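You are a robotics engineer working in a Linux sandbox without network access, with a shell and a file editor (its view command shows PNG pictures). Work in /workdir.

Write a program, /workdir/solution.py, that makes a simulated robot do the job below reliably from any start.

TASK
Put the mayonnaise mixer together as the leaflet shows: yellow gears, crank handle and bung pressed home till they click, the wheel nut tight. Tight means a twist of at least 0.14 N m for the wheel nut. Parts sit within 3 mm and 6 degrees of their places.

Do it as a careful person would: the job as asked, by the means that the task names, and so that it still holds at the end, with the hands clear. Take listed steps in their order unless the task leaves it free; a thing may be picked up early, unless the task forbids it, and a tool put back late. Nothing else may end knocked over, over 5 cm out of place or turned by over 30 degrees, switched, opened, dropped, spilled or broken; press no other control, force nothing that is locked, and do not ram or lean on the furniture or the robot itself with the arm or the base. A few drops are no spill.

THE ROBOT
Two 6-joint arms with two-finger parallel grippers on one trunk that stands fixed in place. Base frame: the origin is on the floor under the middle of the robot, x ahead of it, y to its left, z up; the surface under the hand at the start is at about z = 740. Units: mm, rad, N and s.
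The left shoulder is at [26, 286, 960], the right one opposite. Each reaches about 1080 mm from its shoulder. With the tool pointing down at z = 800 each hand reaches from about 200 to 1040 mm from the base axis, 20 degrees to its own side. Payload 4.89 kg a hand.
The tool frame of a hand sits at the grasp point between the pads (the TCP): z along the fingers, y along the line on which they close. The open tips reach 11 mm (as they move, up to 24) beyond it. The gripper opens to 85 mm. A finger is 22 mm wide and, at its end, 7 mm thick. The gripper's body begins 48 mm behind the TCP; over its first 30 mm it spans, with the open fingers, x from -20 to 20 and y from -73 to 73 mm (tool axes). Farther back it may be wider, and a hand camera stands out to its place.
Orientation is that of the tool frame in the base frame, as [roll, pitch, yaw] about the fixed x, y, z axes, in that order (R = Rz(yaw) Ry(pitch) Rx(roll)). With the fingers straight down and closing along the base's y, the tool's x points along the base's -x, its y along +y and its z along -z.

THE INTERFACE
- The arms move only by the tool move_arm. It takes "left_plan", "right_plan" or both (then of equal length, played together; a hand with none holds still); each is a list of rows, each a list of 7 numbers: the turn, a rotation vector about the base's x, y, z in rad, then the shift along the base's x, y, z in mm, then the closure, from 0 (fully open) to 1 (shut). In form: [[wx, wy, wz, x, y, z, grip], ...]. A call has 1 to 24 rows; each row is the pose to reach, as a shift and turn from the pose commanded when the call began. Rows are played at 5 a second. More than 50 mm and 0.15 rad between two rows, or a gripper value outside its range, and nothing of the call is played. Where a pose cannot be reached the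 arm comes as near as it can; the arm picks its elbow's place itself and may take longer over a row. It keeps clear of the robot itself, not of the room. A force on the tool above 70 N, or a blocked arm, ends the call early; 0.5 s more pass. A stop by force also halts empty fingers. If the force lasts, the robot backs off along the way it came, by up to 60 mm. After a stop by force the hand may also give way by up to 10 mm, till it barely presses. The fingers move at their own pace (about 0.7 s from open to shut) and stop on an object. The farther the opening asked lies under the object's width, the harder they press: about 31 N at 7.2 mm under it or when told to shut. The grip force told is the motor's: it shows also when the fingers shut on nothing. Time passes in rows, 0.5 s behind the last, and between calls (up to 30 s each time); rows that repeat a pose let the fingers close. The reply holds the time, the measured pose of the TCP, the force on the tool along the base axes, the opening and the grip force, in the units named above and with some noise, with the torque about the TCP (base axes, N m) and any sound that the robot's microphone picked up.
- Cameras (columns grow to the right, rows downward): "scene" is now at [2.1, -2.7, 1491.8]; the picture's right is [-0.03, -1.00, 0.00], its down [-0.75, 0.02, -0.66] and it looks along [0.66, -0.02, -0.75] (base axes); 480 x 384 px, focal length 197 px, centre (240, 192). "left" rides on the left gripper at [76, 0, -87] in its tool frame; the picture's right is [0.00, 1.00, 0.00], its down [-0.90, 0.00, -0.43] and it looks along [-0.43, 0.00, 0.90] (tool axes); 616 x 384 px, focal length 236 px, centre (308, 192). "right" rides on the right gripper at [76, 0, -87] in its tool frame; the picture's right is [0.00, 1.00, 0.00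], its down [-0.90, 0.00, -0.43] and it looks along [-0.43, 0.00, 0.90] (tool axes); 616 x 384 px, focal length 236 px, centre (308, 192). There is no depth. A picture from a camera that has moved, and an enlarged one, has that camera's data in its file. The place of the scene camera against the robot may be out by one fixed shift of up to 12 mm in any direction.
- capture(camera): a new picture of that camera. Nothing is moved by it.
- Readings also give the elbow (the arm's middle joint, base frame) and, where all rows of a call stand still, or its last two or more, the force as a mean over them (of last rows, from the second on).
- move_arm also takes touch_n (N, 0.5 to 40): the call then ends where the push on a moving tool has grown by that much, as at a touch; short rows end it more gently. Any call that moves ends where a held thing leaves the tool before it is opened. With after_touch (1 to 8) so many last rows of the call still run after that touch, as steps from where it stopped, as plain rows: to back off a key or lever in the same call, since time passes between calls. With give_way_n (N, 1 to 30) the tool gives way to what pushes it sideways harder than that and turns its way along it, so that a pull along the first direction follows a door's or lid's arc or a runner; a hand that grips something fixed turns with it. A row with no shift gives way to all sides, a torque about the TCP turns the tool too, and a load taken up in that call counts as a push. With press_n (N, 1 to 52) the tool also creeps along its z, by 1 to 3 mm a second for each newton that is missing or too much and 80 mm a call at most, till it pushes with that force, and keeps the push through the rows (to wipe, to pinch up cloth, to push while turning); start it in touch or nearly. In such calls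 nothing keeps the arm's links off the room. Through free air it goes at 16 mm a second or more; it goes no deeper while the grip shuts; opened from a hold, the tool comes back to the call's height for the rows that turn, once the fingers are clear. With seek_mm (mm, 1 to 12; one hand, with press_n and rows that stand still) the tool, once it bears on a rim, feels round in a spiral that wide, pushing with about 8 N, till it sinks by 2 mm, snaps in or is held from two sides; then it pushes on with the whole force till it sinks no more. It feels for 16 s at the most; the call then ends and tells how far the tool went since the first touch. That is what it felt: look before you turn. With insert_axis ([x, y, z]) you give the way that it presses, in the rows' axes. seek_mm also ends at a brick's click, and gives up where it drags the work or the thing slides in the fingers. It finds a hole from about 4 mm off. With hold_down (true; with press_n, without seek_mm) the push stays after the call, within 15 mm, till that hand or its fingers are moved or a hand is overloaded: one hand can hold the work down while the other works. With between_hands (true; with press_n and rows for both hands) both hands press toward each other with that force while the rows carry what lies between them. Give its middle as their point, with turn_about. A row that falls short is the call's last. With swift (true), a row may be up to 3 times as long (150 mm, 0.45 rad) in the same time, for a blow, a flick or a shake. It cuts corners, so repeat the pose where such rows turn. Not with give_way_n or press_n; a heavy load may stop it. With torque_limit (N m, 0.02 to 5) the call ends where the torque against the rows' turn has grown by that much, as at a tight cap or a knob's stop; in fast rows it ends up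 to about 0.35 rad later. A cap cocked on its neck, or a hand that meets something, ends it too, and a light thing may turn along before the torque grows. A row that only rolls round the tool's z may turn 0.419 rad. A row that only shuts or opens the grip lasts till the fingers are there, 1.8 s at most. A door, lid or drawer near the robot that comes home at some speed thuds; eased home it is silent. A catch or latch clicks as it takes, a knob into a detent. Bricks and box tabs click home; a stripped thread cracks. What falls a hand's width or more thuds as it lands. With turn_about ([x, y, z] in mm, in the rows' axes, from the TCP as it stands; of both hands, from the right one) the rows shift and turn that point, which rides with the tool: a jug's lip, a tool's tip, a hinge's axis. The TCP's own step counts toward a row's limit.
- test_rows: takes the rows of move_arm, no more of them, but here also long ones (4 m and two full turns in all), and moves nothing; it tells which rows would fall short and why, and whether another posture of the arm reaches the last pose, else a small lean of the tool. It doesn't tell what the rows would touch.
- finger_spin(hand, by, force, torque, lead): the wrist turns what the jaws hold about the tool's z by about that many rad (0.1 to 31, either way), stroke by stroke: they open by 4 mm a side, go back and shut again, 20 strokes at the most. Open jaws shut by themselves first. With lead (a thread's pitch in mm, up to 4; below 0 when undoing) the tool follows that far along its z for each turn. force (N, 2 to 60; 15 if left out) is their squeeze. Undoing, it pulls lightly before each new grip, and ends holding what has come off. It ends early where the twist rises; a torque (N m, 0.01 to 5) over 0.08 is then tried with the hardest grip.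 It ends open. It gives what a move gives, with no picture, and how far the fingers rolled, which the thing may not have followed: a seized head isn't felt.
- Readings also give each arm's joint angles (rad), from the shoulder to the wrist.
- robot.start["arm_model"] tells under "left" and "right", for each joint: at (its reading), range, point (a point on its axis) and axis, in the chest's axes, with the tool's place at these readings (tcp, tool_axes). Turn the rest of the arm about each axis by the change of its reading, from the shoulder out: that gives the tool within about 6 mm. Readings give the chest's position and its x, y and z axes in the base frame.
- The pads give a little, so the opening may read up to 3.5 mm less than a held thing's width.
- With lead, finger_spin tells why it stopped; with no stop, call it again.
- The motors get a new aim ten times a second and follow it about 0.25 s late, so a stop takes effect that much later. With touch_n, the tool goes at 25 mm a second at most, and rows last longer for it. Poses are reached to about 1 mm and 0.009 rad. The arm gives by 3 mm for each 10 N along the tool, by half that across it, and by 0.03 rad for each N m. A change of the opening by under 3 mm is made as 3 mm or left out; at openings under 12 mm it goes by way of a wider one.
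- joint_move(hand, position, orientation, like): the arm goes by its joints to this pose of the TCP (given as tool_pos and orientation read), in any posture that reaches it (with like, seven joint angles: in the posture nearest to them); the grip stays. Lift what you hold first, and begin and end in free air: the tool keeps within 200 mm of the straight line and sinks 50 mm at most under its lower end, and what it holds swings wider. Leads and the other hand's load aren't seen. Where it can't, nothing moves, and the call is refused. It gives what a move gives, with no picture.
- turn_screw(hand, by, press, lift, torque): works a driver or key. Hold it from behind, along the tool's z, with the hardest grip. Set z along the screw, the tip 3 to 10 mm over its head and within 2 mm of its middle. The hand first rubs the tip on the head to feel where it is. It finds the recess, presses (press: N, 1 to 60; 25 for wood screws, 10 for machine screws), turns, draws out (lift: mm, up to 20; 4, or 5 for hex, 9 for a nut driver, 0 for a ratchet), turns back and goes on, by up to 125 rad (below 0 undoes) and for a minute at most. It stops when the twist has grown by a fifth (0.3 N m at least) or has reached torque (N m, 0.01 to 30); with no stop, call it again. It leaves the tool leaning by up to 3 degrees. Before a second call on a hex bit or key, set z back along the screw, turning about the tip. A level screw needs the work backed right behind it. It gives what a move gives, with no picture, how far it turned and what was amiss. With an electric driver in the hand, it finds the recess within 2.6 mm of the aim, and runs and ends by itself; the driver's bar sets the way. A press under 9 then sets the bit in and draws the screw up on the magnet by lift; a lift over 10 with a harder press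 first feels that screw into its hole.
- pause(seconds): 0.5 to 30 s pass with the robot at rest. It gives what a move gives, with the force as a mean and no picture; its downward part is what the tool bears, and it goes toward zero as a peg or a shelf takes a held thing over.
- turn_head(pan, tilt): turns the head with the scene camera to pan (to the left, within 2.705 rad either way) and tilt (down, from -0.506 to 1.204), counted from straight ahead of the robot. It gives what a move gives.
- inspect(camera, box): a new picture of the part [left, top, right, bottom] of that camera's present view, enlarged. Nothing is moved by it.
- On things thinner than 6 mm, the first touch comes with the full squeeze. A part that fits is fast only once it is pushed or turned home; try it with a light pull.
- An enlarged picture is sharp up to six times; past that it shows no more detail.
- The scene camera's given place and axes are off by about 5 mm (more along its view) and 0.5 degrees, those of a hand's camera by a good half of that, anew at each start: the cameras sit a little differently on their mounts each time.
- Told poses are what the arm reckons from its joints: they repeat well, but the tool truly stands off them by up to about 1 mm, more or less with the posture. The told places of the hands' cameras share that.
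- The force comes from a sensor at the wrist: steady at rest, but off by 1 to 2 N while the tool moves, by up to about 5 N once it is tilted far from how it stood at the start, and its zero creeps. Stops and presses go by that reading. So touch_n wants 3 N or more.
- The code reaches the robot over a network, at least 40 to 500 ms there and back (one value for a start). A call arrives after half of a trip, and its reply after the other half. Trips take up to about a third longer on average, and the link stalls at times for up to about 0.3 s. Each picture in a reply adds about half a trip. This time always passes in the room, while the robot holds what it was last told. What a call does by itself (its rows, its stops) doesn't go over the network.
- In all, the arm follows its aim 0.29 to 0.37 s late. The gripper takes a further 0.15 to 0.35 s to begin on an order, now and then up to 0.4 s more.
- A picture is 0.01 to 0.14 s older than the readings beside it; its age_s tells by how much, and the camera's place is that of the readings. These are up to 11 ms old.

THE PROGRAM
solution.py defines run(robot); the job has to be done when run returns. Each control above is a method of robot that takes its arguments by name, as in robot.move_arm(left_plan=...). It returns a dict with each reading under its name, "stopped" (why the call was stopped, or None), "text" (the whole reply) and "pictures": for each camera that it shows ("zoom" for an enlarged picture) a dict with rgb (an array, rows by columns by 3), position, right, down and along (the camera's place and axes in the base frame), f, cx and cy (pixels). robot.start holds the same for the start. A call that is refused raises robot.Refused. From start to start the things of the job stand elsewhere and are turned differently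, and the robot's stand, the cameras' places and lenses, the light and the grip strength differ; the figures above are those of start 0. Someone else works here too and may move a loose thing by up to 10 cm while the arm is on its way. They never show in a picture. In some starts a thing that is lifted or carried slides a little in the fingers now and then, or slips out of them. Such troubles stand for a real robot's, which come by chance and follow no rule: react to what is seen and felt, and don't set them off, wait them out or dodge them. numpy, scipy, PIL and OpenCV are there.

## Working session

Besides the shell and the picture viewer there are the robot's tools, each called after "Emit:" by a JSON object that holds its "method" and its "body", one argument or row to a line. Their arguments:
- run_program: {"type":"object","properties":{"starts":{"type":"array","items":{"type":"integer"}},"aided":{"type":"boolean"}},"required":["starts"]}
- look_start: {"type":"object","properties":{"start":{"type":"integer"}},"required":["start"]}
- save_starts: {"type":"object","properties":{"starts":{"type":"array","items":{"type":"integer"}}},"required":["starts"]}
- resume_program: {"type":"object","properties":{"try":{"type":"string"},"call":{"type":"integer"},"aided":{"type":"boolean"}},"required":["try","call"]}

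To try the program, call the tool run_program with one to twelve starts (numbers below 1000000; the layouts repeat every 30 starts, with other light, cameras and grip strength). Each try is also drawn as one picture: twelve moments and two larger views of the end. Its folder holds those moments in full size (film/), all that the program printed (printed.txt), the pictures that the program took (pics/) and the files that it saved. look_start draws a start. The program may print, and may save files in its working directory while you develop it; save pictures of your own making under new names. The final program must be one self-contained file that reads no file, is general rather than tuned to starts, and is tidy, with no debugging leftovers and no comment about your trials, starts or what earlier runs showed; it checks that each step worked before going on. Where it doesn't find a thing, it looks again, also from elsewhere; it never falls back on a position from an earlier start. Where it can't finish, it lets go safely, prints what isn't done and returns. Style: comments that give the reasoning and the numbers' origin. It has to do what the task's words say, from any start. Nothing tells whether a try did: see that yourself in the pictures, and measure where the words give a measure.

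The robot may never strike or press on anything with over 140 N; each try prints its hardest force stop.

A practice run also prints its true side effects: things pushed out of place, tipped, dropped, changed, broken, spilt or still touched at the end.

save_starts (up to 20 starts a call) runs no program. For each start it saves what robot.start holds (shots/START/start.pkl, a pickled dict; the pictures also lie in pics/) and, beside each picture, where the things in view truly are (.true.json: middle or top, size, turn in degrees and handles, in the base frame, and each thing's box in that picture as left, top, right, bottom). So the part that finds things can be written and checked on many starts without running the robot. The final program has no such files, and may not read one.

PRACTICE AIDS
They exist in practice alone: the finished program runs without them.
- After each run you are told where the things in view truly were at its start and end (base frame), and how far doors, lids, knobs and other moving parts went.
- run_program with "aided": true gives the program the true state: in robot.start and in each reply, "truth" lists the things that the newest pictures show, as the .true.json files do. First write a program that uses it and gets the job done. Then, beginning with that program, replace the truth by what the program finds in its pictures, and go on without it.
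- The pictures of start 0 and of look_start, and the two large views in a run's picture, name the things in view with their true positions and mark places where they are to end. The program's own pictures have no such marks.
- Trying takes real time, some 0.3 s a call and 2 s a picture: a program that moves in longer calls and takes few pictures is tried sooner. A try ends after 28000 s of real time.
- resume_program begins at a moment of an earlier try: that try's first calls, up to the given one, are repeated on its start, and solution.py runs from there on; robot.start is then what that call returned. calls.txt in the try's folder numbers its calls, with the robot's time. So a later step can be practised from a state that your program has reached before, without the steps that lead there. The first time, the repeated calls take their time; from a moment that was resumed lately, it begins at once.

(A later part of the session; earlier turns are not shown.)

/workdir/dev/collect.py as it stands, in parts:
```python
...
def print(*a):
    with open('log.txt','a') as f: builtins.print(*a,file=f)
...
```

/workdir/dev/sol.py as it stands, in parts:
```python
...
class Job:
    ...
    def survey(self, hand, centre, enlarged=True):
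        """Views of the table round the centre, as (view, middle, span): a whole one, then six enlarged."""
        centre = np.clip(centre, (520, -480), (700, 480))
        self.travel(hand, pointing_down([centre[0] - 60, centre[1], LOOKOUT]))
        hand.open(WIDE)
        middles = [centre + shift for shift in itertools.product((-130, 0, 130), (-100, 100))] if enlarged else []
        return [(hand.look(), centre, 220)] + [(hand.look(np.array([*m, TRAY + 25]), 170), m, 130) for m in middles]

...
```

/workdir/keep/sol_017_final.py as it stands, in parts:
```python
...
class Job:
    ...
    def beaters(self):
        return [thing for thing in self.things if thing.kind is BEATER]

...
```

Emit:
{"method": "run_program", "body": {
  "starts": [27,28,29,300,303,304,307,311,313,317,323,324]
}}

```text
start 27: the program ran to its end; ended at 869 s after 379 calls; force stops 0; side effects: none; picture: runs/036_start27/film.png
truly, at the start (base frame, mm): mixer jar middle [618.0, -27.0, 786.0], turned 64.0 degrees; mixer beater middle [491.0, 304.0, 795.0], turned -88.0 degrees; mixer beater middle [494.0, 204.0, 795.0], turned -88.0 degrees; mixer lid middle [652.0, 250.0, 768.0], turned -88.0 degrees; crank wheel middle [591.0, -259.0, 755.0], turned -84.0 degrees; oil dripper middle [700.0, -239.0, 775.0], turned -84.0 degrees; dripper needle middle [707.0, -308.0, 784.0], turned -84.0 degrees; small gear middle [487.0, -269.0, 755.0], turned -84.0 degrees; small gear middle [497.0, -369.0, 755.0], turned -84.0 degrees; wheel nut middle [599.0, -339.0, 751.0], turned -84.0 degrees; crank handle middle [605.0, -399.0, 760.0], turned -84.0 degrees; lid bung middle [714.0, -378.0, 758.0], turned -84.0 degrees; gear tray middle [602.0, -318.0, 753.0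], turned -84.0 degrees; whisk tray middle [593.0, 248.0, 751.0], turned -88.0 degrees; mixer leaflet middle [887.0, -47.0, 873.0], turned -90.0 degrees
truly, at the end (base frame, mm): mixer jar middle [619.0, -26.0, 786.0], turned 64.0 degrees; mixer beater middle [604.0, -57.0, 807.0], turned -116.0 degrees; mixer beater middle [622.0, -19.0, 807.0], turned -26.0 degrees; mixer lid middle [618.0, -26.0, 850.0], turned 64.0 degrees; crank wheel middle [644.0, 27.0, 853.0], turned 65.0 degrees; oil dripper middle [569.0, -63.0, 859.0], turned -65.0 degrees; dripper needle middle [568.0, -63.0, 874.0], turned -85.0 degrees; small gear middle [604.0, -57.0, 854.0], turned -90.0 degrees; small gear middle [622.0, -19.0, 854.0], turned -25.0 degrees; wheel nut middle [644.0, 27.0, 871.0], turned -80.0 degrees; crank handle middle [654.0, 47.0, 870.0], turned 32.0 degrees; lid bung middle [619.0, -88.0, 844.0], turned -115.0 degrees; gear tray middle [602.0, -318.0, 753.0], turned -84.0 degrees; whisk tray middle [593.0, 248.0, 751.0], turned -88.0 degrees

start 28: the program ran to its end; ended at 829 s after 360 calls; force stops 0; side effects: none; picture: runs/036_start28/film.png
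truly, at the start (base frame, mm): mixer jar middle [607.0, 113.0, 786.0], turned 169.0 degrees; mixer beater middle [566.0, 515.0, 795.0], turned -101.0 degrees; mixer beater middle [547.0, 417.0, 795.0], turned -101.0 degrees; mixer lid middle [711.0, 424.0, 768.0], turned -101.0 degrees; crank wheel middle [648.0, -146.0, 755.0], turned -93.0 degrees; oil dripper middle [758.0, -143.0, 775.0], turned -93.0 degrees; dripper needle middle [754.0, -213.0, 784.0], turned -93.0 degrees; small gear middle [543.0, -140.0, 755.0], turned -93.0 degrees; small gear middle [537.0, -240.0, 755.0], turned -93.0 degrees; wheel nut middle [643.0, -226.0, 751.0], turned -93.0 degrees; crank handle middle [640.0, -286.0, 760.0], turned -93.0 degrees; lid bung middle [750.0, -282.0, 758.0], turned -93.0 degrees; gear tray middle [649.0, -206.0, 753.0], turned -93.0 degrees; whisk tray middle [652.0, 436.0, 751.0], turned -101.0 degrees
truly, at the end (base frame, mm): mixer jar middle [607.0, 113.0, 786.0], turned 169.0 degrees; mixer beater middle [599.0, 114.0, 807.0], turned -102.0 degrees; mixer beater middle [640.0, 106.0, 807.0], turned -102.0 degrees; mixer lid middle [607.0, 113.0, 850.0], turned 169.0 degrees; crank wheel middle [549.0, 124.0, 853.0], turned 170.0 degrees; oil dripper middle [655.0, 74.0, 859.0], turned -115.0 degrees; dripper needle middle [654.0, 74.0, 874.0], turned -95.0 degrees; small gear middle [599.0, 114.0, 854.0], turned -102.0 degrees; small gear middle [640.0, 106.0, 854.0], turned -88.0 degrees; wheel nut middle [549.0, 125.0, 871.0], turned -83.0 degrees; crank handle middle [527.0, 129.0, 870.0], turned -100.0 degrees; lid bung middle [666.0, 130.0, 844.0], turned -80.0 degrees; whisk tray middle [652.0, 436.0, 751.0], turned -101.0 degrees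; gear tray middle [649.0, -206.0, 753.0], turned -93.0 degrees

start 29: the program ran to its end; ended at 853 s after 388 calls; force stops 0; side effects: none; picture: runs/036_start29/film.png
truly, at the start (base frame, mm): mixer jar middle [672.0, 64.0, 786.0], turned 21.0 degrees; mixer beater middle [552.0, 381.0, 795.0], turned -94.0 degrees; mixer beater middle [545.0, 281.0, 795.0], turned -94.0 degrees; mixer lid middle [708.0, 310.0, 768.0], turned -94.0 degrees; crank wheel middle [641.0, -202.0, 755.0], turned -84.0 degrees; oil dripper middle [749.0, -181.0, 775.0], turned -84.0 degrees; dripper needle middle [756.0, -250.0, 784.0], turned -84.0 degrees; small gear middle [536.0, -212.0, 755.0], turned -84.0 degrees; small gear middle [546.0, -312.0, 755.0], turned -84.0 degrees; wheel nut middle [649.0, -281.0, 751.0], turned -84.0 degrees; crank handle middle [655.0, -341.0, 760.0], turned -84.0 degrees; lid bung middle [763.0, -320.0, 758.0], turned -84.0 degrees; whisk tray middle [648.0, 314.0, 751.0], turned -94.0 degrees; gear tray middle [652.0, -261.0, 753.0], turned -84.0 degrees; mixer leaflet middle [937.0, 53.0, 873.0], turned -90.0 degrees
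truly, at the end (base frame, mm): mixer jar middle [672.0, 64.0, 786.0], turned 21.0 degrees; mixer beater middle [680.0, 67.0, 807.0], turned -70.0 degrees; mixer beater middle [641.0, 52.0, 807.0], turned -70.0 degrees; mixer lid middle [672.0, 64.0, 850.0], turned 21.0 degrees; crank wheel middle [727.0, 85.0, 853.0], turned 25.0 degrees; oil dripper middle [610.0, 71.0, 859.0], turned -63.0 degrees; dripper needle middle [610.0, 70.0, 874.0], turned -83.0 degrees; small gear middle [680.0, 67.0, 854.0], turned -70.0 degrees; small gear middle [641.0, 52.0, 854.0], turned -81.0 degrees; wheel nut middle [727.0, 85.0, 871.0], turned -83.0 degrees; crank handle middle [748.0, 95.0, 870.0], turned -24.0 degrees; lid bung middle [631.0, 18.0, 844.0], turned 17.0 degrees; whisk tray middle [648.0, 314.0, 751.0], turned -94.0 degrees; gear tray middle [652.0, -261.0, 753.0], turned -84.0 degrees

start 300: the program ran to its end; ended at 898 s after 366 calls; force stops 0; side effects: none; picture: runs/036_start300/film.png
truly, at the start (base frame, mm): mixer jar middle [685.0, -4.0, 786.0], turned 97.0 degrees; mixer beater middle [554.0, 364.0, 795.0], turned -85.0 degrees; mixer beater middle [563.0, 264.0, 795.0], turned -85.0 degrees; mixer lid middle [719.0, 318.0, 768.0], turned -85.0 degrees; crank wheel middle [636.0, -280.0, 755.0], turned -82.0 degrees; oil dripper middle [743.0, -255.0, 775.0], turned -82.0 degrees; dripper needle middle [753.0, -324.0, 784.0], turned -82.0 degrees; small gear middle [532.0, -295.0, 755.0], turned -82.0 degrees; small gear middle [546.0, -394.0, 755.0], turned -82.0 degrees; wheel nut middle [647.0, -360.0, 751.0], turned -82.0 degrees; crank handle middle [655.0, -419.0, 760.0], turned -82.0 degrees; lid bung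 middle [763.0, -394.0, 758.0], turned -82.0 degrees; gear tray middle [649.0, -339.0, 753.0], turned -82.0 degrees; whisk tray middle [659.0, 313.0, 751.0], turned -85.0 degrees
truly, at the end (base frame, mm): mixer jar middle [686.0, -4.0, 786.0], turned 97.0 degrees; mixer beater middle [690.0, -37.0, 807.0], turned -82.0 degrees; mixer beater middle [685.0, 4.0, 807.0], turned -83.0 degrees; mixer lid middle [686.0, -4.0, 850.0], turned 98.0 degrees; crank wheel middle [678.0, 55.0, 853.0], turned 95.0 degrees; oil dripper middle [665.0, -62.0, 859.0], turned -60.0 degrees; dripper needle middle [665.0, -62.0, 874.0], turned -84.0 degrees; small gear middle [690.0, -37.0, 854.0], turned -82.0 degrees; small gear middle [685.0, 4.0, 854.0], turned -146.0 degrees; wheel nut middle [678.0, 55.0, 871.0], turned -79.0 degrees; crank handle middle [676.0, 78.0, 870.0], turned 55.0 degrees; lid bung middle [721.0, -54.0, 844.0], turned -85.0 degrees; gear tray middle [649.0, -339.0, 753.0], turned -82.0 degrees; whisk tray middle [659.0, 313.0, 751.0], turned -85.0 degrees

start 303: the program ran to its end; ended at 784 s after 368 calls; force stops 0; side effects: none; picture: runs/036_start303/film.png
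truly, at the start (base frame, mm): mixer jar middle [633.0, -15.0, 786.0], turned 121.0 degrees; mixer beater middle [602.0, 386.0, 795.0], turned -91.0 degrees; mixer beater middle [600.0, 286.0, 795.0], turned -91.0 degrees; mixer lid middle [761.0, 323.0, 768.0], turned -91.0 degrees; crank wheel middle [646.0, -274.0, 755.0], turned -92.0 degrees; oil dripper middle [757.0, -267.0, 775.0], turned -92.0 degrees; dripper needle middle [754.0, -337.0, 784.0], turned -92.0 degrees; small gear middle [541.0, -270.0, 755.0], turned -92.0 degrees; small gear middle [538.0, -370.0, 755.0], turned -92.0 degrees; wheel nut middle [644.0, -353.0, 751.0], turned -92.0 degrees; crank handle middle [642.0, -413.0, 760.0], turned -92.0 degrees; lid bung middle [752.0, -407.0, 758.0], turned -92.0 degrees; whisk tray middle [701.0, 324.0, 751.0], turned -91.0 degrees; gear tray middle [650.0, -334.0, 753.0], turned -92.0 degrees
truly, at the end (base frame, mm): mixer jar middle [633.0, -14.0, 786.0], turned 121.0 degrees; mixer beater middle [651.0, -44.0, 807.0], turned -60.0 degrees; mixer beater middle [629.0, -8.0, 807.0], turned -149.0 degrees; mixer lid middle [633.0, -14.0, 850.0], turned 121.0 degrees; crank wheel middle [603.0, 36.0, 853.0], turned 118.0 degrees; oil dripper middle [636.0, -76.0, 859.0], turned -115.0 degrees; dripper needle middle [637.0, -76.0, 874.0], turned -91.0 degrees; small gear middle [651.0, -44.0, 854.0], turned -85.0 degrees; small gear middle [629.0, -8.0, 854.0], turned -149.0 degrees; wheel nut middle [603.0, 36.0, 871.0], turned -81.0 degrees; crank handle middle [592.0, 56.0, 870.0], turned 169.0 degrees; lid bung middle [685.0, -47.0, 844.0], turned -126.0 degrees; gear tray middle [650.0, -334.0, 753.0], turned -92.0 degrees; whisk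 tray middle [701.0, 324.0, 751.0], turned -91.0 degrees

start 304: the program ran to its end; ended at 768 s after 380 calls; force stops 0; side effects: none; picture: runs/036_start304/film.png
truly, at the start (base frame, mm): mixer jar middle [628.0, 29.0, 786.0], turned 1.0 degrees; mixer beater middle [527.0, 311.0, 795.0], turned -77.0 degrees; mixer beater middle [550.0, 213.0, 795.0], turned -77.0 degrees; mixer lid middle [697.0, 289.0, 768.0], turned -77.0 degrees; crank wheel middle [641.0, -295.0, 755.0], turned -91.0 degrees; oil dripper middle [752.0, -286.0, 775.0], turned -91.0 degrees; dripper needle middle [751.0, -356.0, 784.0], turned -91.0 degrees; small gear middle [536.0, -293.0, 755.0], turned -91.0 degrees; small gear middle [535.0, -393.0, 755.0], turned -91.0 degrees; wheel nut middle [640.0, -375.0, 751.0], turned -91.0 degrees; crank handle middle [639.0, -435.0, 760.0], turned -91.0 degrees; lid bung middle [750.0, -426.0, 758.0], turned -91.0 degrees; gear tray middle [646.0, -355.0, 753.0], turned -91.0 degrees; whisk tray middle [638.0, 275.0, 751.0], turned -77.0 degrees; mixer leaflet middle [937.0, -47.0, 873.0], turned -90.0 degrees
truly, at the end (base frame, mm): mixer jar middle [628.0, 29.0, 786.0], turned 1.0 degrees; mixer beater middle [594.0, 28.0, 807.0], turned -89.0 degrees; mixer beater middle [636.0, 30.0, 807.0], turned -88.0 degrees; mixer lid middle [628.0, 29.0, 850.0], turned 2.0 degrees; crank wheel middle [686.0, 31.0, 853.0], turned 1.0 degrees; oil dripper middle [571.0, 56.0, 859.0], turned -114.0 degrees; dripper needle middle [571.0, 56.0, 874.0], turned -89.0 degrees; small gear middle [594.0, 28.0, 854.0], turned -102.0 degrees; small gear middle [636.0, 30.0, 854.0], turned -87.0 degrees; wheel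 nut middle [687.0, 31.0, 871.0], turned -81.0 degrees; crank handle middle [709.0, 31.0, 870.0], turned -141.0 degrees; lid bung middle [574.0, 0.0, 844.0], turned -4.0 degrees; gear tray middle [646.0, -355.0, 753.0], turned -91.0 degrees; whisk tray middle [638.0, 275.0, 751.0], turned -77.0 degrees

start 307: the program ran to its end; ended at 781 s after 367 calls; force stops 0; side effects: none; picture: runs/036_start307/film.png
truly, at the start (base frame, mm): mixer jar middle [567.0, 58.0, 786.0], turned 155.0 degrees; mixer beater middle [485.0, 381.0, 795.0], turned -80.0 degrees; mixer beater middle [502.0, 283.0, 795.0], turned -80.0 degrees; mixer lid middle [653.0, 349.0, 768.0], turned -80.0 degrees; crank wheel middle [603.0, -222.0, 755.0], turned -92.0 degrees; oil dripper middle [713.0, -216.0, 775.0], turned -92.0 degrees; dripper needle middle [711.0, -286.0, 784.0], turned -92.0 degrees; small gear middle [498.0, -218.0, 755.0], turned -92.0 degrees; small gear middle [494.0, -318.0, 755.0], turned -92.0 degrees; wheel nut middle [600.0, -302.0, 751.0], turned -92.0 degrees; crank handle middle [598.0, -362.0, 760.0], turned -92.0 degrees; lid bung middle [708.0, -356.0, 758.0], turned -92.0 degrees; gear tray middle [606.0, -282.0, 753.0], turned -92.0 degrees; whisk tray middle [594.0, 339.0, 751.0], turned -80.0 degrees; mixer leaflet middle [893.0, -15.0, 873.0], turned -89.0 degrees
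truly, at the end (base frame, mm): mixer jar middle [567.0, 59.0, 786.0], turned 155.0 degrees; mixer beater middle [560.0, 62.0, 807.0], turned -115.0 degrees; mixer beater middle [598.0, 44.0, 807.0], turned -116.0 degrees; mixer lid middle [567.0, 59.0, 850.0], turned 155.0 degrees; crank wheel middle [514.0, 83.0, 853.0], turned 156.0 degrees; oil dripper middle [606.0, 11.0, 859.0], turned -117.0 degrees; dripper needle middle [607.0, 11.0, 874.0], turned -92.0 degrees; small gear middle [598.0, 44.0, 854.0], turned -101.0 degrees; small gear middle [560.0, 62.0, 854.0], turned -115.0 degrees; wheel nut middle [514.0, 83.0, 871.0], turned -92.0 degrees; crank handle middle [493.0, 93.0, 870.0], turned -156.0 degrees; lid bung middle [629.0, 61.0, 844.0], turned -92.0 degrees; whisk tray middle [594.0, 339.0, 751.0], turned -80.0 degrees; gear tray middle [606.0, -282.0, 753.0], turned -92.0 degrees

start 311: the program ran to its end; ended at 886 s after 369 calls; force stops 0; side effects: none; picture: runs/036_start311/film.png
truly, at the start (base frame, mm): mixer jar middle [695.0, 38.0, 786.0], turned -157.0 degrees; mixer beater middle [594.0, 399.0, 795.0], turned -94.0 degrees; mixer beater middle [588.0, 299.0, 795.0], turned -94.0 degrees; mixer lid middle [750.0, 329.0, 768.0], turned -94.0 degrees; crank wheel middle [721.0, -329.0, 755.0], turned -92.0 degrees; oil dripper middle [832.0, -323.0, 775.0], turned -92.0 degrees; dripper needle middle [829.0, -393.0, 784.0], turned -92.0 degrees; small gear middle [616.0, -325.0, 755.0], turned -92.0 degrees; small gear middle [613.0, -425.0, 755.0], turned -92.0 degrees; wheel nut middle [719.0, -409.0, 751.0], turned -92.0 degrees; crank handle middle [717.0, -469.0, 760.0], turned -92.0 degrees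; lid bung middle [827.0, -463.0, 758.0], turned -92.0 degrees; gear tray middle [724.0, -389.0, 753.0], turned -92.0 degrees; whisk tray middle [690.0, 333.0, 751.0], turned -94.0 degrees; mixer leaflet middle [934.0, -28.0, 873.0], turned -91.0 degrees
truly, at the end (base frame, mm): mixer jar middle [695.0, 38.0, 786.0], turned -157.0 degrees; mixer beater middle [688.0, 35.0, 807.0], turned -66.0 degrees; mixer beater middle [726.0, 52.0, 807.0], turned -66.0 degrees; mixer lid middle [695.0, 38.0, 850.0], turned -157.0 degrees; crank wheel middle [642.0, 15.0, 853.0], turned -158.0 degrees; oil dripper middle [757.0, 35.0, 859.0], turned -118.0 degrees; dripper needle middle [757.0, 35.0, 874.0], turned -94.0 degrees; small gear middle [726.0, 52.0, 854.0], turned -104.0 degrees; small gear middle [688.0, 35.0, 854.0], turned -67.0 degrees; wheel nut middle [641.0, 15.0, 871.0], turned -86.0 degrees; crank handle middle [620.0, 6.0, 870.0], turned -120.0 degrees; lid bung middle [735.0, 86.0, 844.0], turned -43.0 degrees; whisk tray middle [690.0, 333.0, 751.0], turned -94.0 degrees; gear tray middle [724.0, -389.0, 753.0], turned -92.0 degrees

start 313: the program ran to its end; ended at 1082 s after 429 calls; force stops 0; side effects: none; picture: runs/036_start313/film.png
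truly, at the start (base frame, mm): mixer jar middle [753.0, -32.0, 786.0], turned 35.0 degrees; mixer beater middle [610.0, 368.0, 795.0], turned -101.0 degrees; mixer beater middle [591.0, 270.0, 795.0], turned -101.0 degrees; mixer lid middle [756.0, 279.0, 768.0], turned -101.0 degrees; crank wheel middle [707.0, -304.0, 755.0], turned -93.0 degrees; oil dripper middle [818.0, -300.0, 775.0], turned -93.0 degrees; dripper needle middle [814.0, -370.0, 784.0], turned -93.0 degrees; small gear middle [602.0, -298.0, 755.0], turned -93.0 degrees; small gear middle [597.0, -398.0, 755.0], turned -93.0 degrees; wheel nut middle [703.0, -384.0, 751.0], turned -93.0 degrees; crank handle middle [700.0, -444.0, 760.0], turned -93.0 degrees; lid bung middle [810.0, -440.0, 758.0], turned -93.0 degrees; whisk tray middle [697.0, 290.0, 751.0], turned -101.0 degrees; gear tray middle [709.0, -364.0, 753.0], turned -93.0 degrees
truly, at the end (base frame, mm): mixer jar middle [753.0, -32.0, 786.0], turned 35.0 degrees; mixer beater middle [760.0, -27.0, 807.0], turned -55.0 degrees; mixer beater middle [725.0, -51.0, 807.0], turned -146.0 degrees; mixer lid middle [753.0, -31.0, 850.0], turned 35.0 degrees; crank wheel middle [801.0, 2.0, 853.0], turned 36.0 degrees; oil dripper middle [693.0, -40.0, 859.0], turned -105.0 degrees; dripper needle middle [693.0, -39.0, 874.0], turned -93.0 degrees; small gear middle [725.0, -51.0, 854.0], turned -94.0 degrees; small gear middle [760.0, -27.0, 854.0], turned -81.0 degrees; wheel nut middle [802.0, 2.0, 871.0], turned -174.0 degrees; crank handle middle [820.0, 16.0, 870.0], turned -103.0 degrees; lid bung middle [724.0, -86.0, 844.0], turned 147.0 degrees; gear tray middle [709.0, -364.0, 753.0], turned -93.0 degrees; whisk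 tray middle [697.0, 290.0, 751.0], turned -101.0 degrees

start 317: the program ran to its end; ended at 761 s after 362 calls; force stops 0; side effects: none; picture: runs/036_start317/film.png
truly, at the start (base frame, mm): mixer jar middle [636.0, -61.0, 786.0], turned -151.0 degrees; mixer beater middle [511.0, 395.0, 795.0], turned -97.0 degrees; mixer beater middle [500.0, 296.0, 795.0], turned -97.0 degrees; mixer lid middle [663.0, 317.0, 768.0], turned -97.0 degrees; crank wheel middle [589.0, -256.0, 755.0], turned -85.0 degrees; oil dripper middle [698.0, -236.0, 775.0], turned -85.0 degrees; dripper needle middle [704.0, -306.0, 784.0], turned -85.0 degrees; small gear middle [485.0, -265.0, 755.0], turned -85.0 degrees; small gear middle [493.0, -365.0, 755.0], turned -85.0 degrees; wheel nut middle [596.0, -336.0, 751.0], turned -85.0 degrees; crank handle middle [601.0, -395.0, 760.0], turned -85.0 degrees; lid bung middle [710.0, -376.0, 758.0], turned -85.0 degrees; whisk tray middle [604.0, 324.0, 751.0], turned -97.0 degrees; gear tray middle [599.0, -315.0, 753.0], turned -85.0 degrees; mixer leaflet middle [890.0, 14.0, 873.0], turned -90.0 degrees
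truly, at the end (base frame, mm): mixer jar middle [636.0, -61.0, 786.0], turned -151.0 degrees; mixer beater middle [666.0, -45.0, 807.0], turned -59.0 degrees; mixer beater middle [629.0, -65.0, 807.0], turned -62.0 degrees; mixer lid middle [636.0, -61.0, 850.0], turned -151.0 degrees; crank wheel middle [585.0, -89.0, 853.0], turned -152.0 degrees; oil dripper middle [697.0, -59.0, 859.0], turned -66.0 degrees; dripper needle middle [698.0, -59.0, 874.0], turned -87.0 degrees; small gear middle [629.0, -65.0, 854.0], turned -62.0 degrees; small gear middle [666.0, -45.0, 854.0], turned -73.0 degrees; wheel nut middle [584.0, -89.0, 871.0], turned -84.0 degrees; crank handle middle [564.0, -100.0, 870.0], turned -11.0 degrees; lid bung middle [671.0, -10.0, 844.0], turned 24.0 degrees; whisk tray middle [604.0, 324.0, 751.0], turned -97.0 degrees; gear tray middle [599.0, -315.0, 753.0], turned -85.0 degrees

start 323: the program ran to its end; ended at 836 s after 392 calls; force stops 0; side effects: none; picture: runs/036_start323/film.png
truly, at the start (base frame, mm): mixer jar middle [667.0, 176.0, 786.0], turned -46.0 degrees; mixer beater middle [541.0, 510.0, 795.0], turned -94.0 degrees; mixer beater middle [534.0, 410.0, 795.0], turned -94.0 degrees; mixer lid middle [696.0, 438.0, 768.0], turned -94.0 degrees; crank wheel middle [658.0, -136.0, 755.0], turned -89.0 degrees; oil dripper middle [768.0, -124.0, 775.0], turned -89.0 degrees; dripper needle middle [769.0, -194.0, 784.0], turned -89.0 degrees; small gear middle [553.0, -138.0, 755.0], turned -89.0 degrees; small gear middle [555.0, -238.0, 755.0], turned -89.0 degrees; wheel nut middle [660.0, -216.0, 751.0], turned -89.0 degrees; crank handle middle [661.0, -276.0, 760.0], turned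 -89.0 degrees; lid bung middle [771.0, -264.0, 758.0], turned -89.0 degrees; gear tray middle [664.0, -196.0, 753.0], turned -89.0 degrees; whisk tray middle [637.0, 443.0, 751.0], turned -94.0 degrees
truly, at the end (base frame, mm): mixer jar middle [667.0, 177.0, 786.0], turned -46.0 degrees; mixer beater middle [643.0, 201.0, 807.0], turned -135.0 degrees; mixer beater middle [672.0, 171.0, 807.0], turned -134.0 degrees; mixer lid middle [667.0, 177.0, 850.0], turned -45.0 degrees; crank wheel middle [708.0, 135.0, 853.0], turned -42.0 degrees; oil dripper middle [648.0, 235.0, 859.0], turned -64.0 degrees; dripper needle middle [648.0, 235.0, 874.0], turned -89.0 degrees; small gear middle [672.0, 171.0, 854.0], turned -110.0 degrees; small gear middle [643.0, 201.0, 854.0], turned -96.0 degrees; wheel nut middle [708.0, 135.0, 871.0], turned -89.0 degrees; crank handle middle [725.0, 120.0, 870.0], turned -103.0 degrees; lid bung middle [608.0, 196.0, 844.0], turned -44.0 degrees; whisk tray middle [637.0, 443.0, 751.0], turned -94.0 degrees

start 324: the program ran to its end; ended at 937 s after 401 calls; force stops 0; side effects: none; picture: runs/036_start324/film.png
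truly, at the start (base frame, mm): mixer jar middle [557.0, 64.0, 786.0], turned 18.0 degrees; mixer beater middle [540.0, 469.0, 795.0], turned -78.0 degrees; mixer beater middle [561.0, 371.0, 795.0], turned -78.0 degrees; mixer lid middle [709.0, 443.0, 768.0], turned -78.0 degrees; crank wheel middle [589.0, -138.0, 755.0], turned -81.0 degrees; oil dripper middle [696.0, -111.0, 775.0], turned -81.0 degrees; dripper needle middle [707.0, -180.0, 784.0], turned -81.0 degrees; small gear middle [485.0, -155.0, 755.0], turned -81.0 degrees; small gear middle [501.0, -254.0, 755.0], turned -81.0 degrees; wheel nut middle [601.0, -217.0, 751.0], turned -81.0 degrees; crank handle middle [611.0, -277.0, 760.0], turned -81.0 degrees; lid bung middle [718.0, -249.0, 758.0], turned -81.0 degrees; whisk tray middle [650.0, 431.0, 751.0], turned -78.0 degrees; gear tray middle [603.0, -197.0, 753.0], turned -81.0 degrees
truly, at the end (base frame, mm): mixer jar middle [557.0, 64.0, 786.0], turned 18.0 degrees; mixer beater middle [525.0, 54.0, 807.0], turned -73.0 degrees; mixer beater middle [564.0, 67.0, 807.0], turned -72.0 degrees; mixer lid middle [557.0, 64.0, 850.0], turned 18.0 degrees; crank wheel middle [613.0, 83.0, 853.0], turned 20.0 degrees; oil dripper middle [496.0, 73.0, 859.0], turned -68.0 degrees; dripper needle middle [496.0, 74.0, 874.0], turned -83.0 degrees; small gear middle [525.0, 54.0, 854.0], turned -81.0 degrees; small gear middle [564.0, 67.0, 854.0], turned -74.0 degrees; wheel nut middle [613.0, 83.0, 871.0], turned -83.0 degrees; crank handle middle [635.0, 91.0, 870.0], turned -41.0 degrees; lid bung middle [514.0, 20.0, 844.0], turned 13.0 degrees; whisk tray middle [650.0, 431.0, 751.0], turned -78.0 degrees; gear tray middle [603.0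, -197.0, 753.0], turned -81.0 degrees
```

```bash
cd /workdir; for d in runs/036_start*; do echo "${d##*start}: printed[$(cat $d/printed.txt | head -c 200)] joint_move $(grep -c joint_move $d/calls.txt) spins $(grep -c finger_spin $d/calls.txt) captures $(grep -c capture $d/calls.txt) pics $(ls $d/pics/*.png | wc -l)"; done; cmp solution.py runs/036_start27/solution.py && echo same file; python - <<'E'
import numpy as np
# jar (x,y,yaw), then lid, beaters, gears, wheel(+yaw), nut, handle, bung, dripper, needle from the end lists
R={27:((619,-26,64),(618,-26),[(604,-57),(622,-19)],[(604,-57),(622,-19)],(644,27,65),(644,27),(654,47),(619,-88),(569,-63),(568,-63)),
28:((607,113,169),(607,113),[(640,106),(599,114)],[(640,106),(599,114)],(549,124,170),(549,125),(527,129),(666,130),(655,74),(654,74)),
29:((672,64,21),(672,64),[(641,52),(680,67)],[(641,52),(680,67)],(727,85,25),(727,85),(748,95),(631,18),(610,71),(610,70)),
300:((686,-4,97),(686,-4),[(690,-37),(685,4)],[(690,-37),(685,4)],(678,55,95),(678,55),(676,78),(721,-54),(665,-62),(665,-62)),
303:((633,-14,121),(633,-14),[(651,-44),(629,-8)],[(651,-44),(629,-8)],(603,36,118),(603,36),(592,56),(685,-47),(636,-76),(637,-76)),
304:((628,29,1),(628,29),[(594,28),(636,30)],[(594,28),(636,30)],(686,31,1),(687,31),(709,31),(574,0),(571,56),(571,56)),
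307:((567,59,155),(567,59),[(598,44),(560,62)],[(598,44),(560,62)],(514,83,156),(514,83),(493,93),(629,61),(606,11),(607,11)),
311:((695,38,-157),(695,38),[(726,52),(688,35)],[(726,52),(688,35)],(642,15,-158),(641,15),(620,6),(735,86),(757,35),(757,35)),
313:((753,-32,35),(753,-31),[(725,-51),(760,-27)],[(725,-51),(760,-27)],(801,2,36),(802,2),(820,16),(724,-86),(693,-40),(693,-39)),
317:((636,-61,-151),(636,-61),[(666,-45),(629,-65)],[(666,-45),(629,-65)],(585,-89,-152),(584,-89),(564,-100),(671,-10),(697,-59),(698,-59)),
323:((667,177,-46),(667,177),[(643,201),(672,171)],[(643,201),(672,171)],(708,135,-42),(708,135),(725,120),(608,196),(648,235),(648,235)),
324:((557,64,18),(557,64),[(525,54),(564,67)],[(525,54),(564,67)],(613,83,20),(613,83),(635,91),(514,20),(496,73),(496,74))}
for s,(j,lid,b,g,w,n,h,bu,d,ne) in R.items():
    a=np.radians(j[2]); M=np.array([[np.cos(a),np.sin(a)],[-np.sin(a),np.cos(a)]]); L=lambda p:M@(np.array(p[:2],float)-j[:2])
    want=[(0,0),(-34,0),(8,0),(-34,0),(8,0),(59,0),(59,0),(81.6,0),(-55,-28),(-55,28),(-55,28)]
    e=[np.linalg.norm(L(p)-q) for p,q in zip([lid,*b,*g,w,n,h,bu,d,ne],want)]
    print(s,'worst %.1f mm'%max(e),'wheel turn',w[2]-j[2],end=' | ')
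E
```

```text
27: printed[] joint_move 0 spins 3 captures 5 pics 105
28: printed[] joint_move 0 spins 3 captures 4 pics 96
29: printed[] joint_move 0 spins 3 captures 5 pics 107
300: printed[] joint_move 0 spins 3 captures 4 pics 96
303: printed[] joint_move 0 spins 3 captures 4 pics 97
304: printed[] joint_move 0 spins 3 captures 6 pics 110
307: printed[] joint_move 0 spins 3 captures 4 pics 98
311: printed[] joint_move 0 spins 3 captures 5 pics 103
313: printed[] joint_move 6 spins 3 captures 5 pics 112
317: printed[] joint_move 0 spins 3 captures 4 pics 96
323: printed[] joint_move 0 spins 3 captures 4 pics 102
324: printed[] joint_move 0 spins 3 captures 5 pics 111
same file
27 worst 1.7 mm wheel turn 1 | 28 worst 1.9 mm wheel turn 1 | 29 worst 1.8 mm wheel turn 4 | 300 worst 1.3 mm wheel turn -2 | 303 worst 1.4 mm wheel turn -3 | 304 worst 1.5 mm wheel turn 0 | 307 worst 2.1 mm wheel turn 1 | 311 worst 1.4 mm wheel turn -1 | 313 worst 2.0 mm wheel turn 1 | 317 worst 0.9 mm wheel turn -1 | 323 worst 2.1 mm wheel turn 4 | 324 worst 1.8 mm wheel turn 2 | 
```

View /workdir/runs/036_start313/film.png

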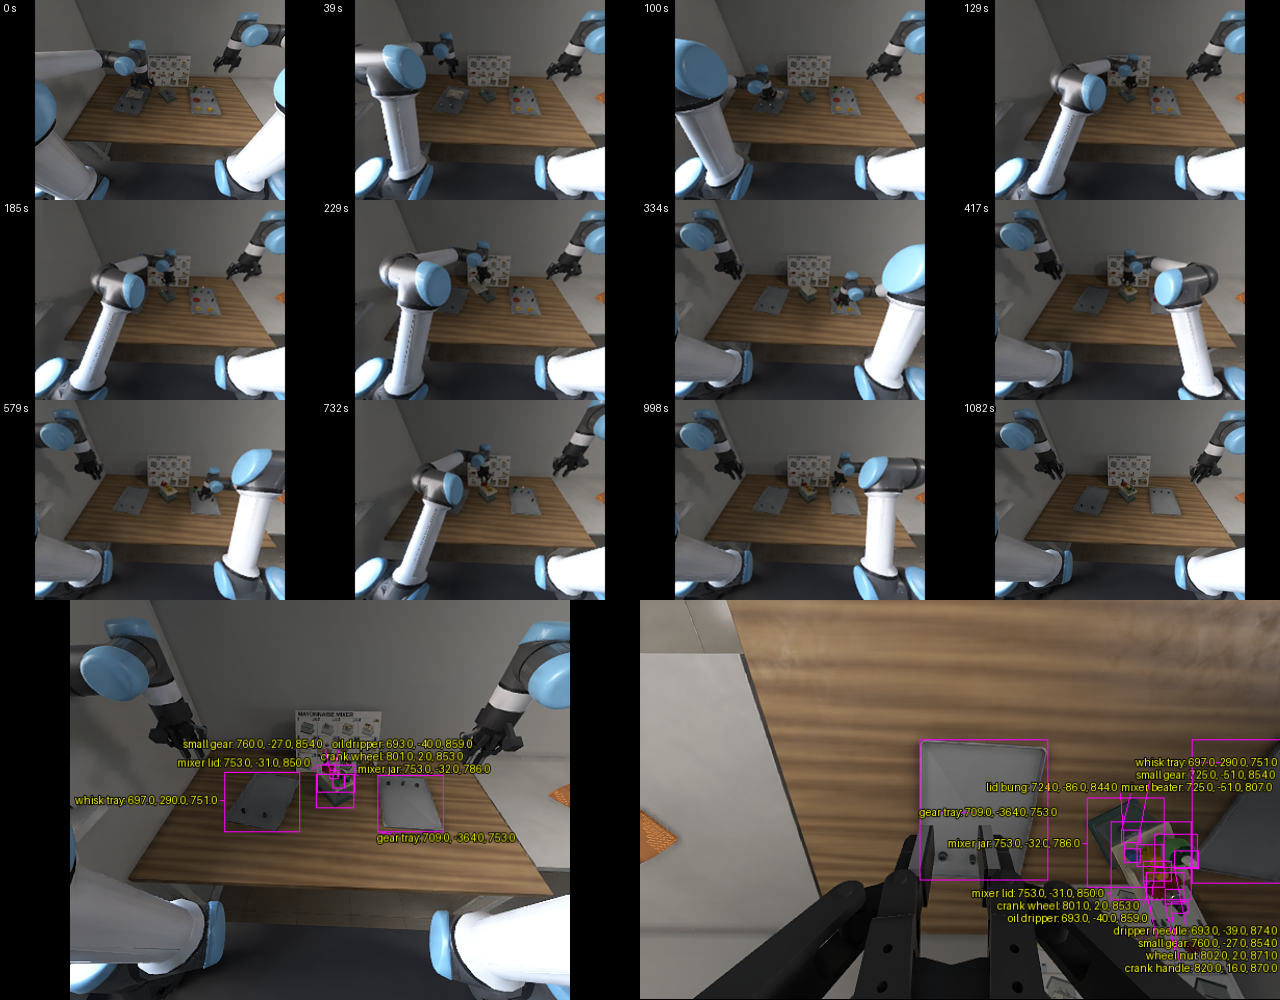

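```bash
cd /workdir && python - <<'E'
import glob,cv2,numpy as np
rows=[]
for s in (313,27,29,304,311,324):
    fs=[f for f in sorted(glob.glob(f'runs/036_start{s}/pics/*.png')) if not f.split('/')[-1].startswith('000_')]
    whole=[i for i,f in enumerate(fs) if 'zoom' not in f]
    print(s,whole)
    # normal whole views: lid survey(0), beaters(6), jar(13), right survey
    normal={0,6}
    extra=[i for i in whole if i not in normal]
    for i in extra:
        if i==13 or (i>=5 and all('zoom' in f for f in fs[i-5:i]) and False): continue
        ims=[cv2.resize(cv2.imread(fs[k]),(231,144)) for k in range(i-4,i+1)]
        im=np.hstack(ims); cv2.putText(im,f'{s} #{i}',(4,16),0,0.6,(0,255,255),2); rows.append((s,i,im))
keep=[]
for s in (313,27,29,304,311,324):
    r=[x for x in rows if x[0]==s]
    keep+=r
print([(s,i) for s,i,_ in keep])
keep=[x for x in keep if not (25<=x[1]<=45 and x is [y for y in keep if y[0]==x[0] and 30<=y[1]<=48][0])]
print([(s,i) for s,i,_ in keep])
cv2.imwrite('tmp/extra.png',np.vstack([im for _,_,im in keep]))
E
```

```text
313 [0, 6, 13, 39, 69]
27 [0, 6, 13, 39, 46]
29 [0, 6, 13, 39, 55]
304 [0, 6, 13, 38, 45, 52]
311 [0, 6, 13, 38, 45]
324 [0, 6, 13, 43, 59]
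[(313, 39), (313, 69), (27, 39), (27, 46), (29, 39), (29, 55), (304, 38), (304, 45), (304, 52), (311, 38), (311, 45), (324, 43), (324, 59)]
[(313, 69), (27, 46), (29, 55), (304, 45), (304, 52), (311, 45), (324, 59)]
```

View /workdir/tmp/extra.png

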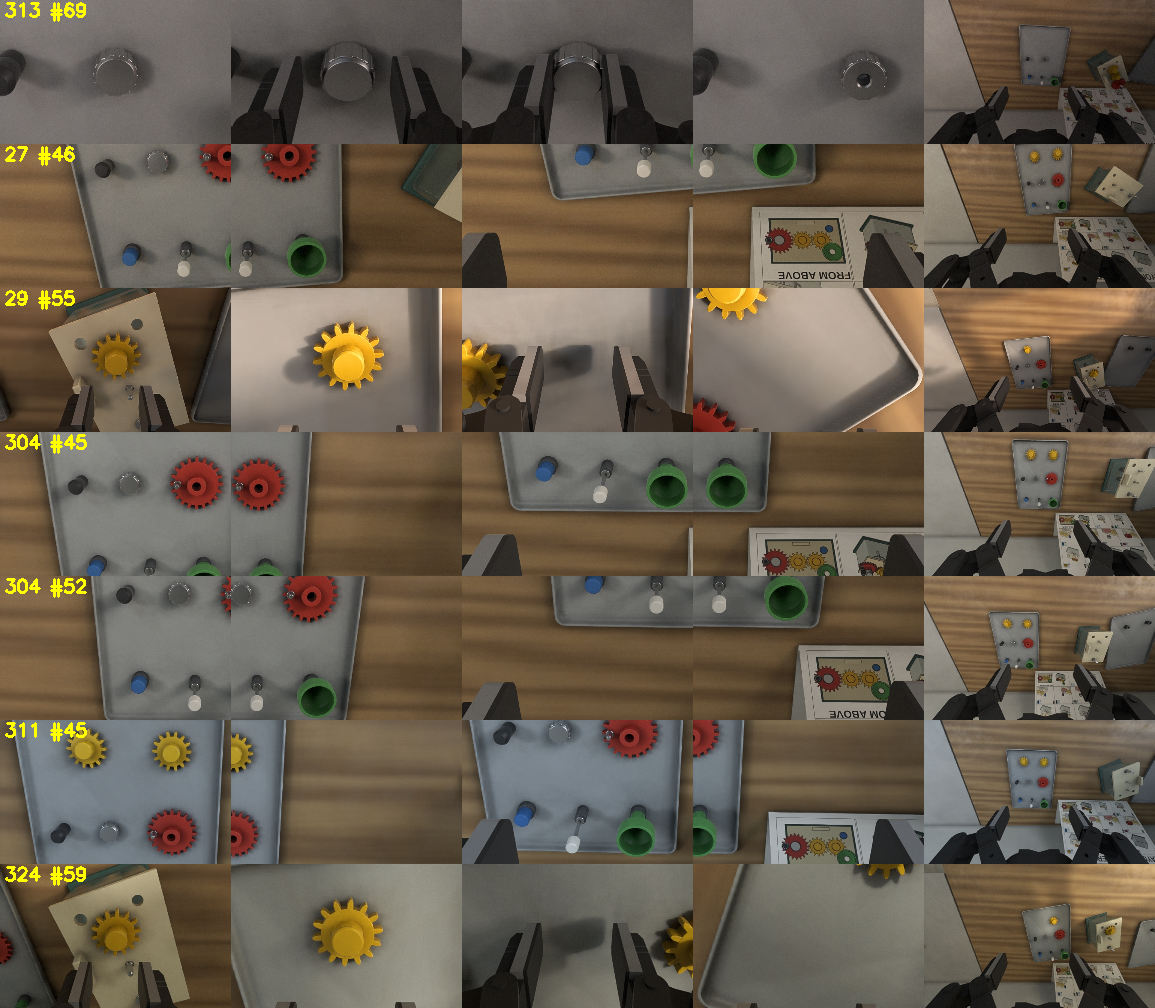

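```bash
cd /workdir && n=0; for r in 012 013 014 015 016 017 028 029 032 034 035; do for d in runs/${r}_start*; do n=$((n+1)); t=$(grep -E "Stopped|Error|Not done|Killed" $d/printed.txt 2>/dev/null | head -1 | cut -c1-130); [ -n "$t" ] && echo "${d#runs/}: $t"; done; done; echo "tries $n"; for s in 2 31; do echo "013_$s: $(tail -1 runs/013_start$s/calls.txt)"; done; cmp solution.py keep/sol_035_final.py && echo "final in place"
```

```text
012_start0: Stopped: Trouble('the wheel nut did not run down and come tight'). Not done: wheel nut, crank handle, bung, dripper, needle.
012_start3: Stopped: Trouble('the wheel nut did not run down and come tight'). Not done: wheel nut, crank handle, bung, dripper, needle.
015_start42: Stopped: injected. Not done: crank wheel, wheel nut, crank handle, bung, dripper, needle.
015_start61: Stopped: the crank wheel is nowhere to be seen standing. Not done: first gear, second gear, crank wheel, wheel nut, crank handle, 
017_start100: Stopped: the crank wheel is nowhere to be seen standing. Not done: crank wheel, wheel nut, crank handle, bung, dripper, needle.
029_start15: Stopped: the crank wheel could not be gripped. Not done: crank wheel, wheel nut, crank handle, bung, dripper, needle.
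tries 124
013_2: 203 333.8 s inspect
013_31: 206 332.2 s inspect
final in place
```

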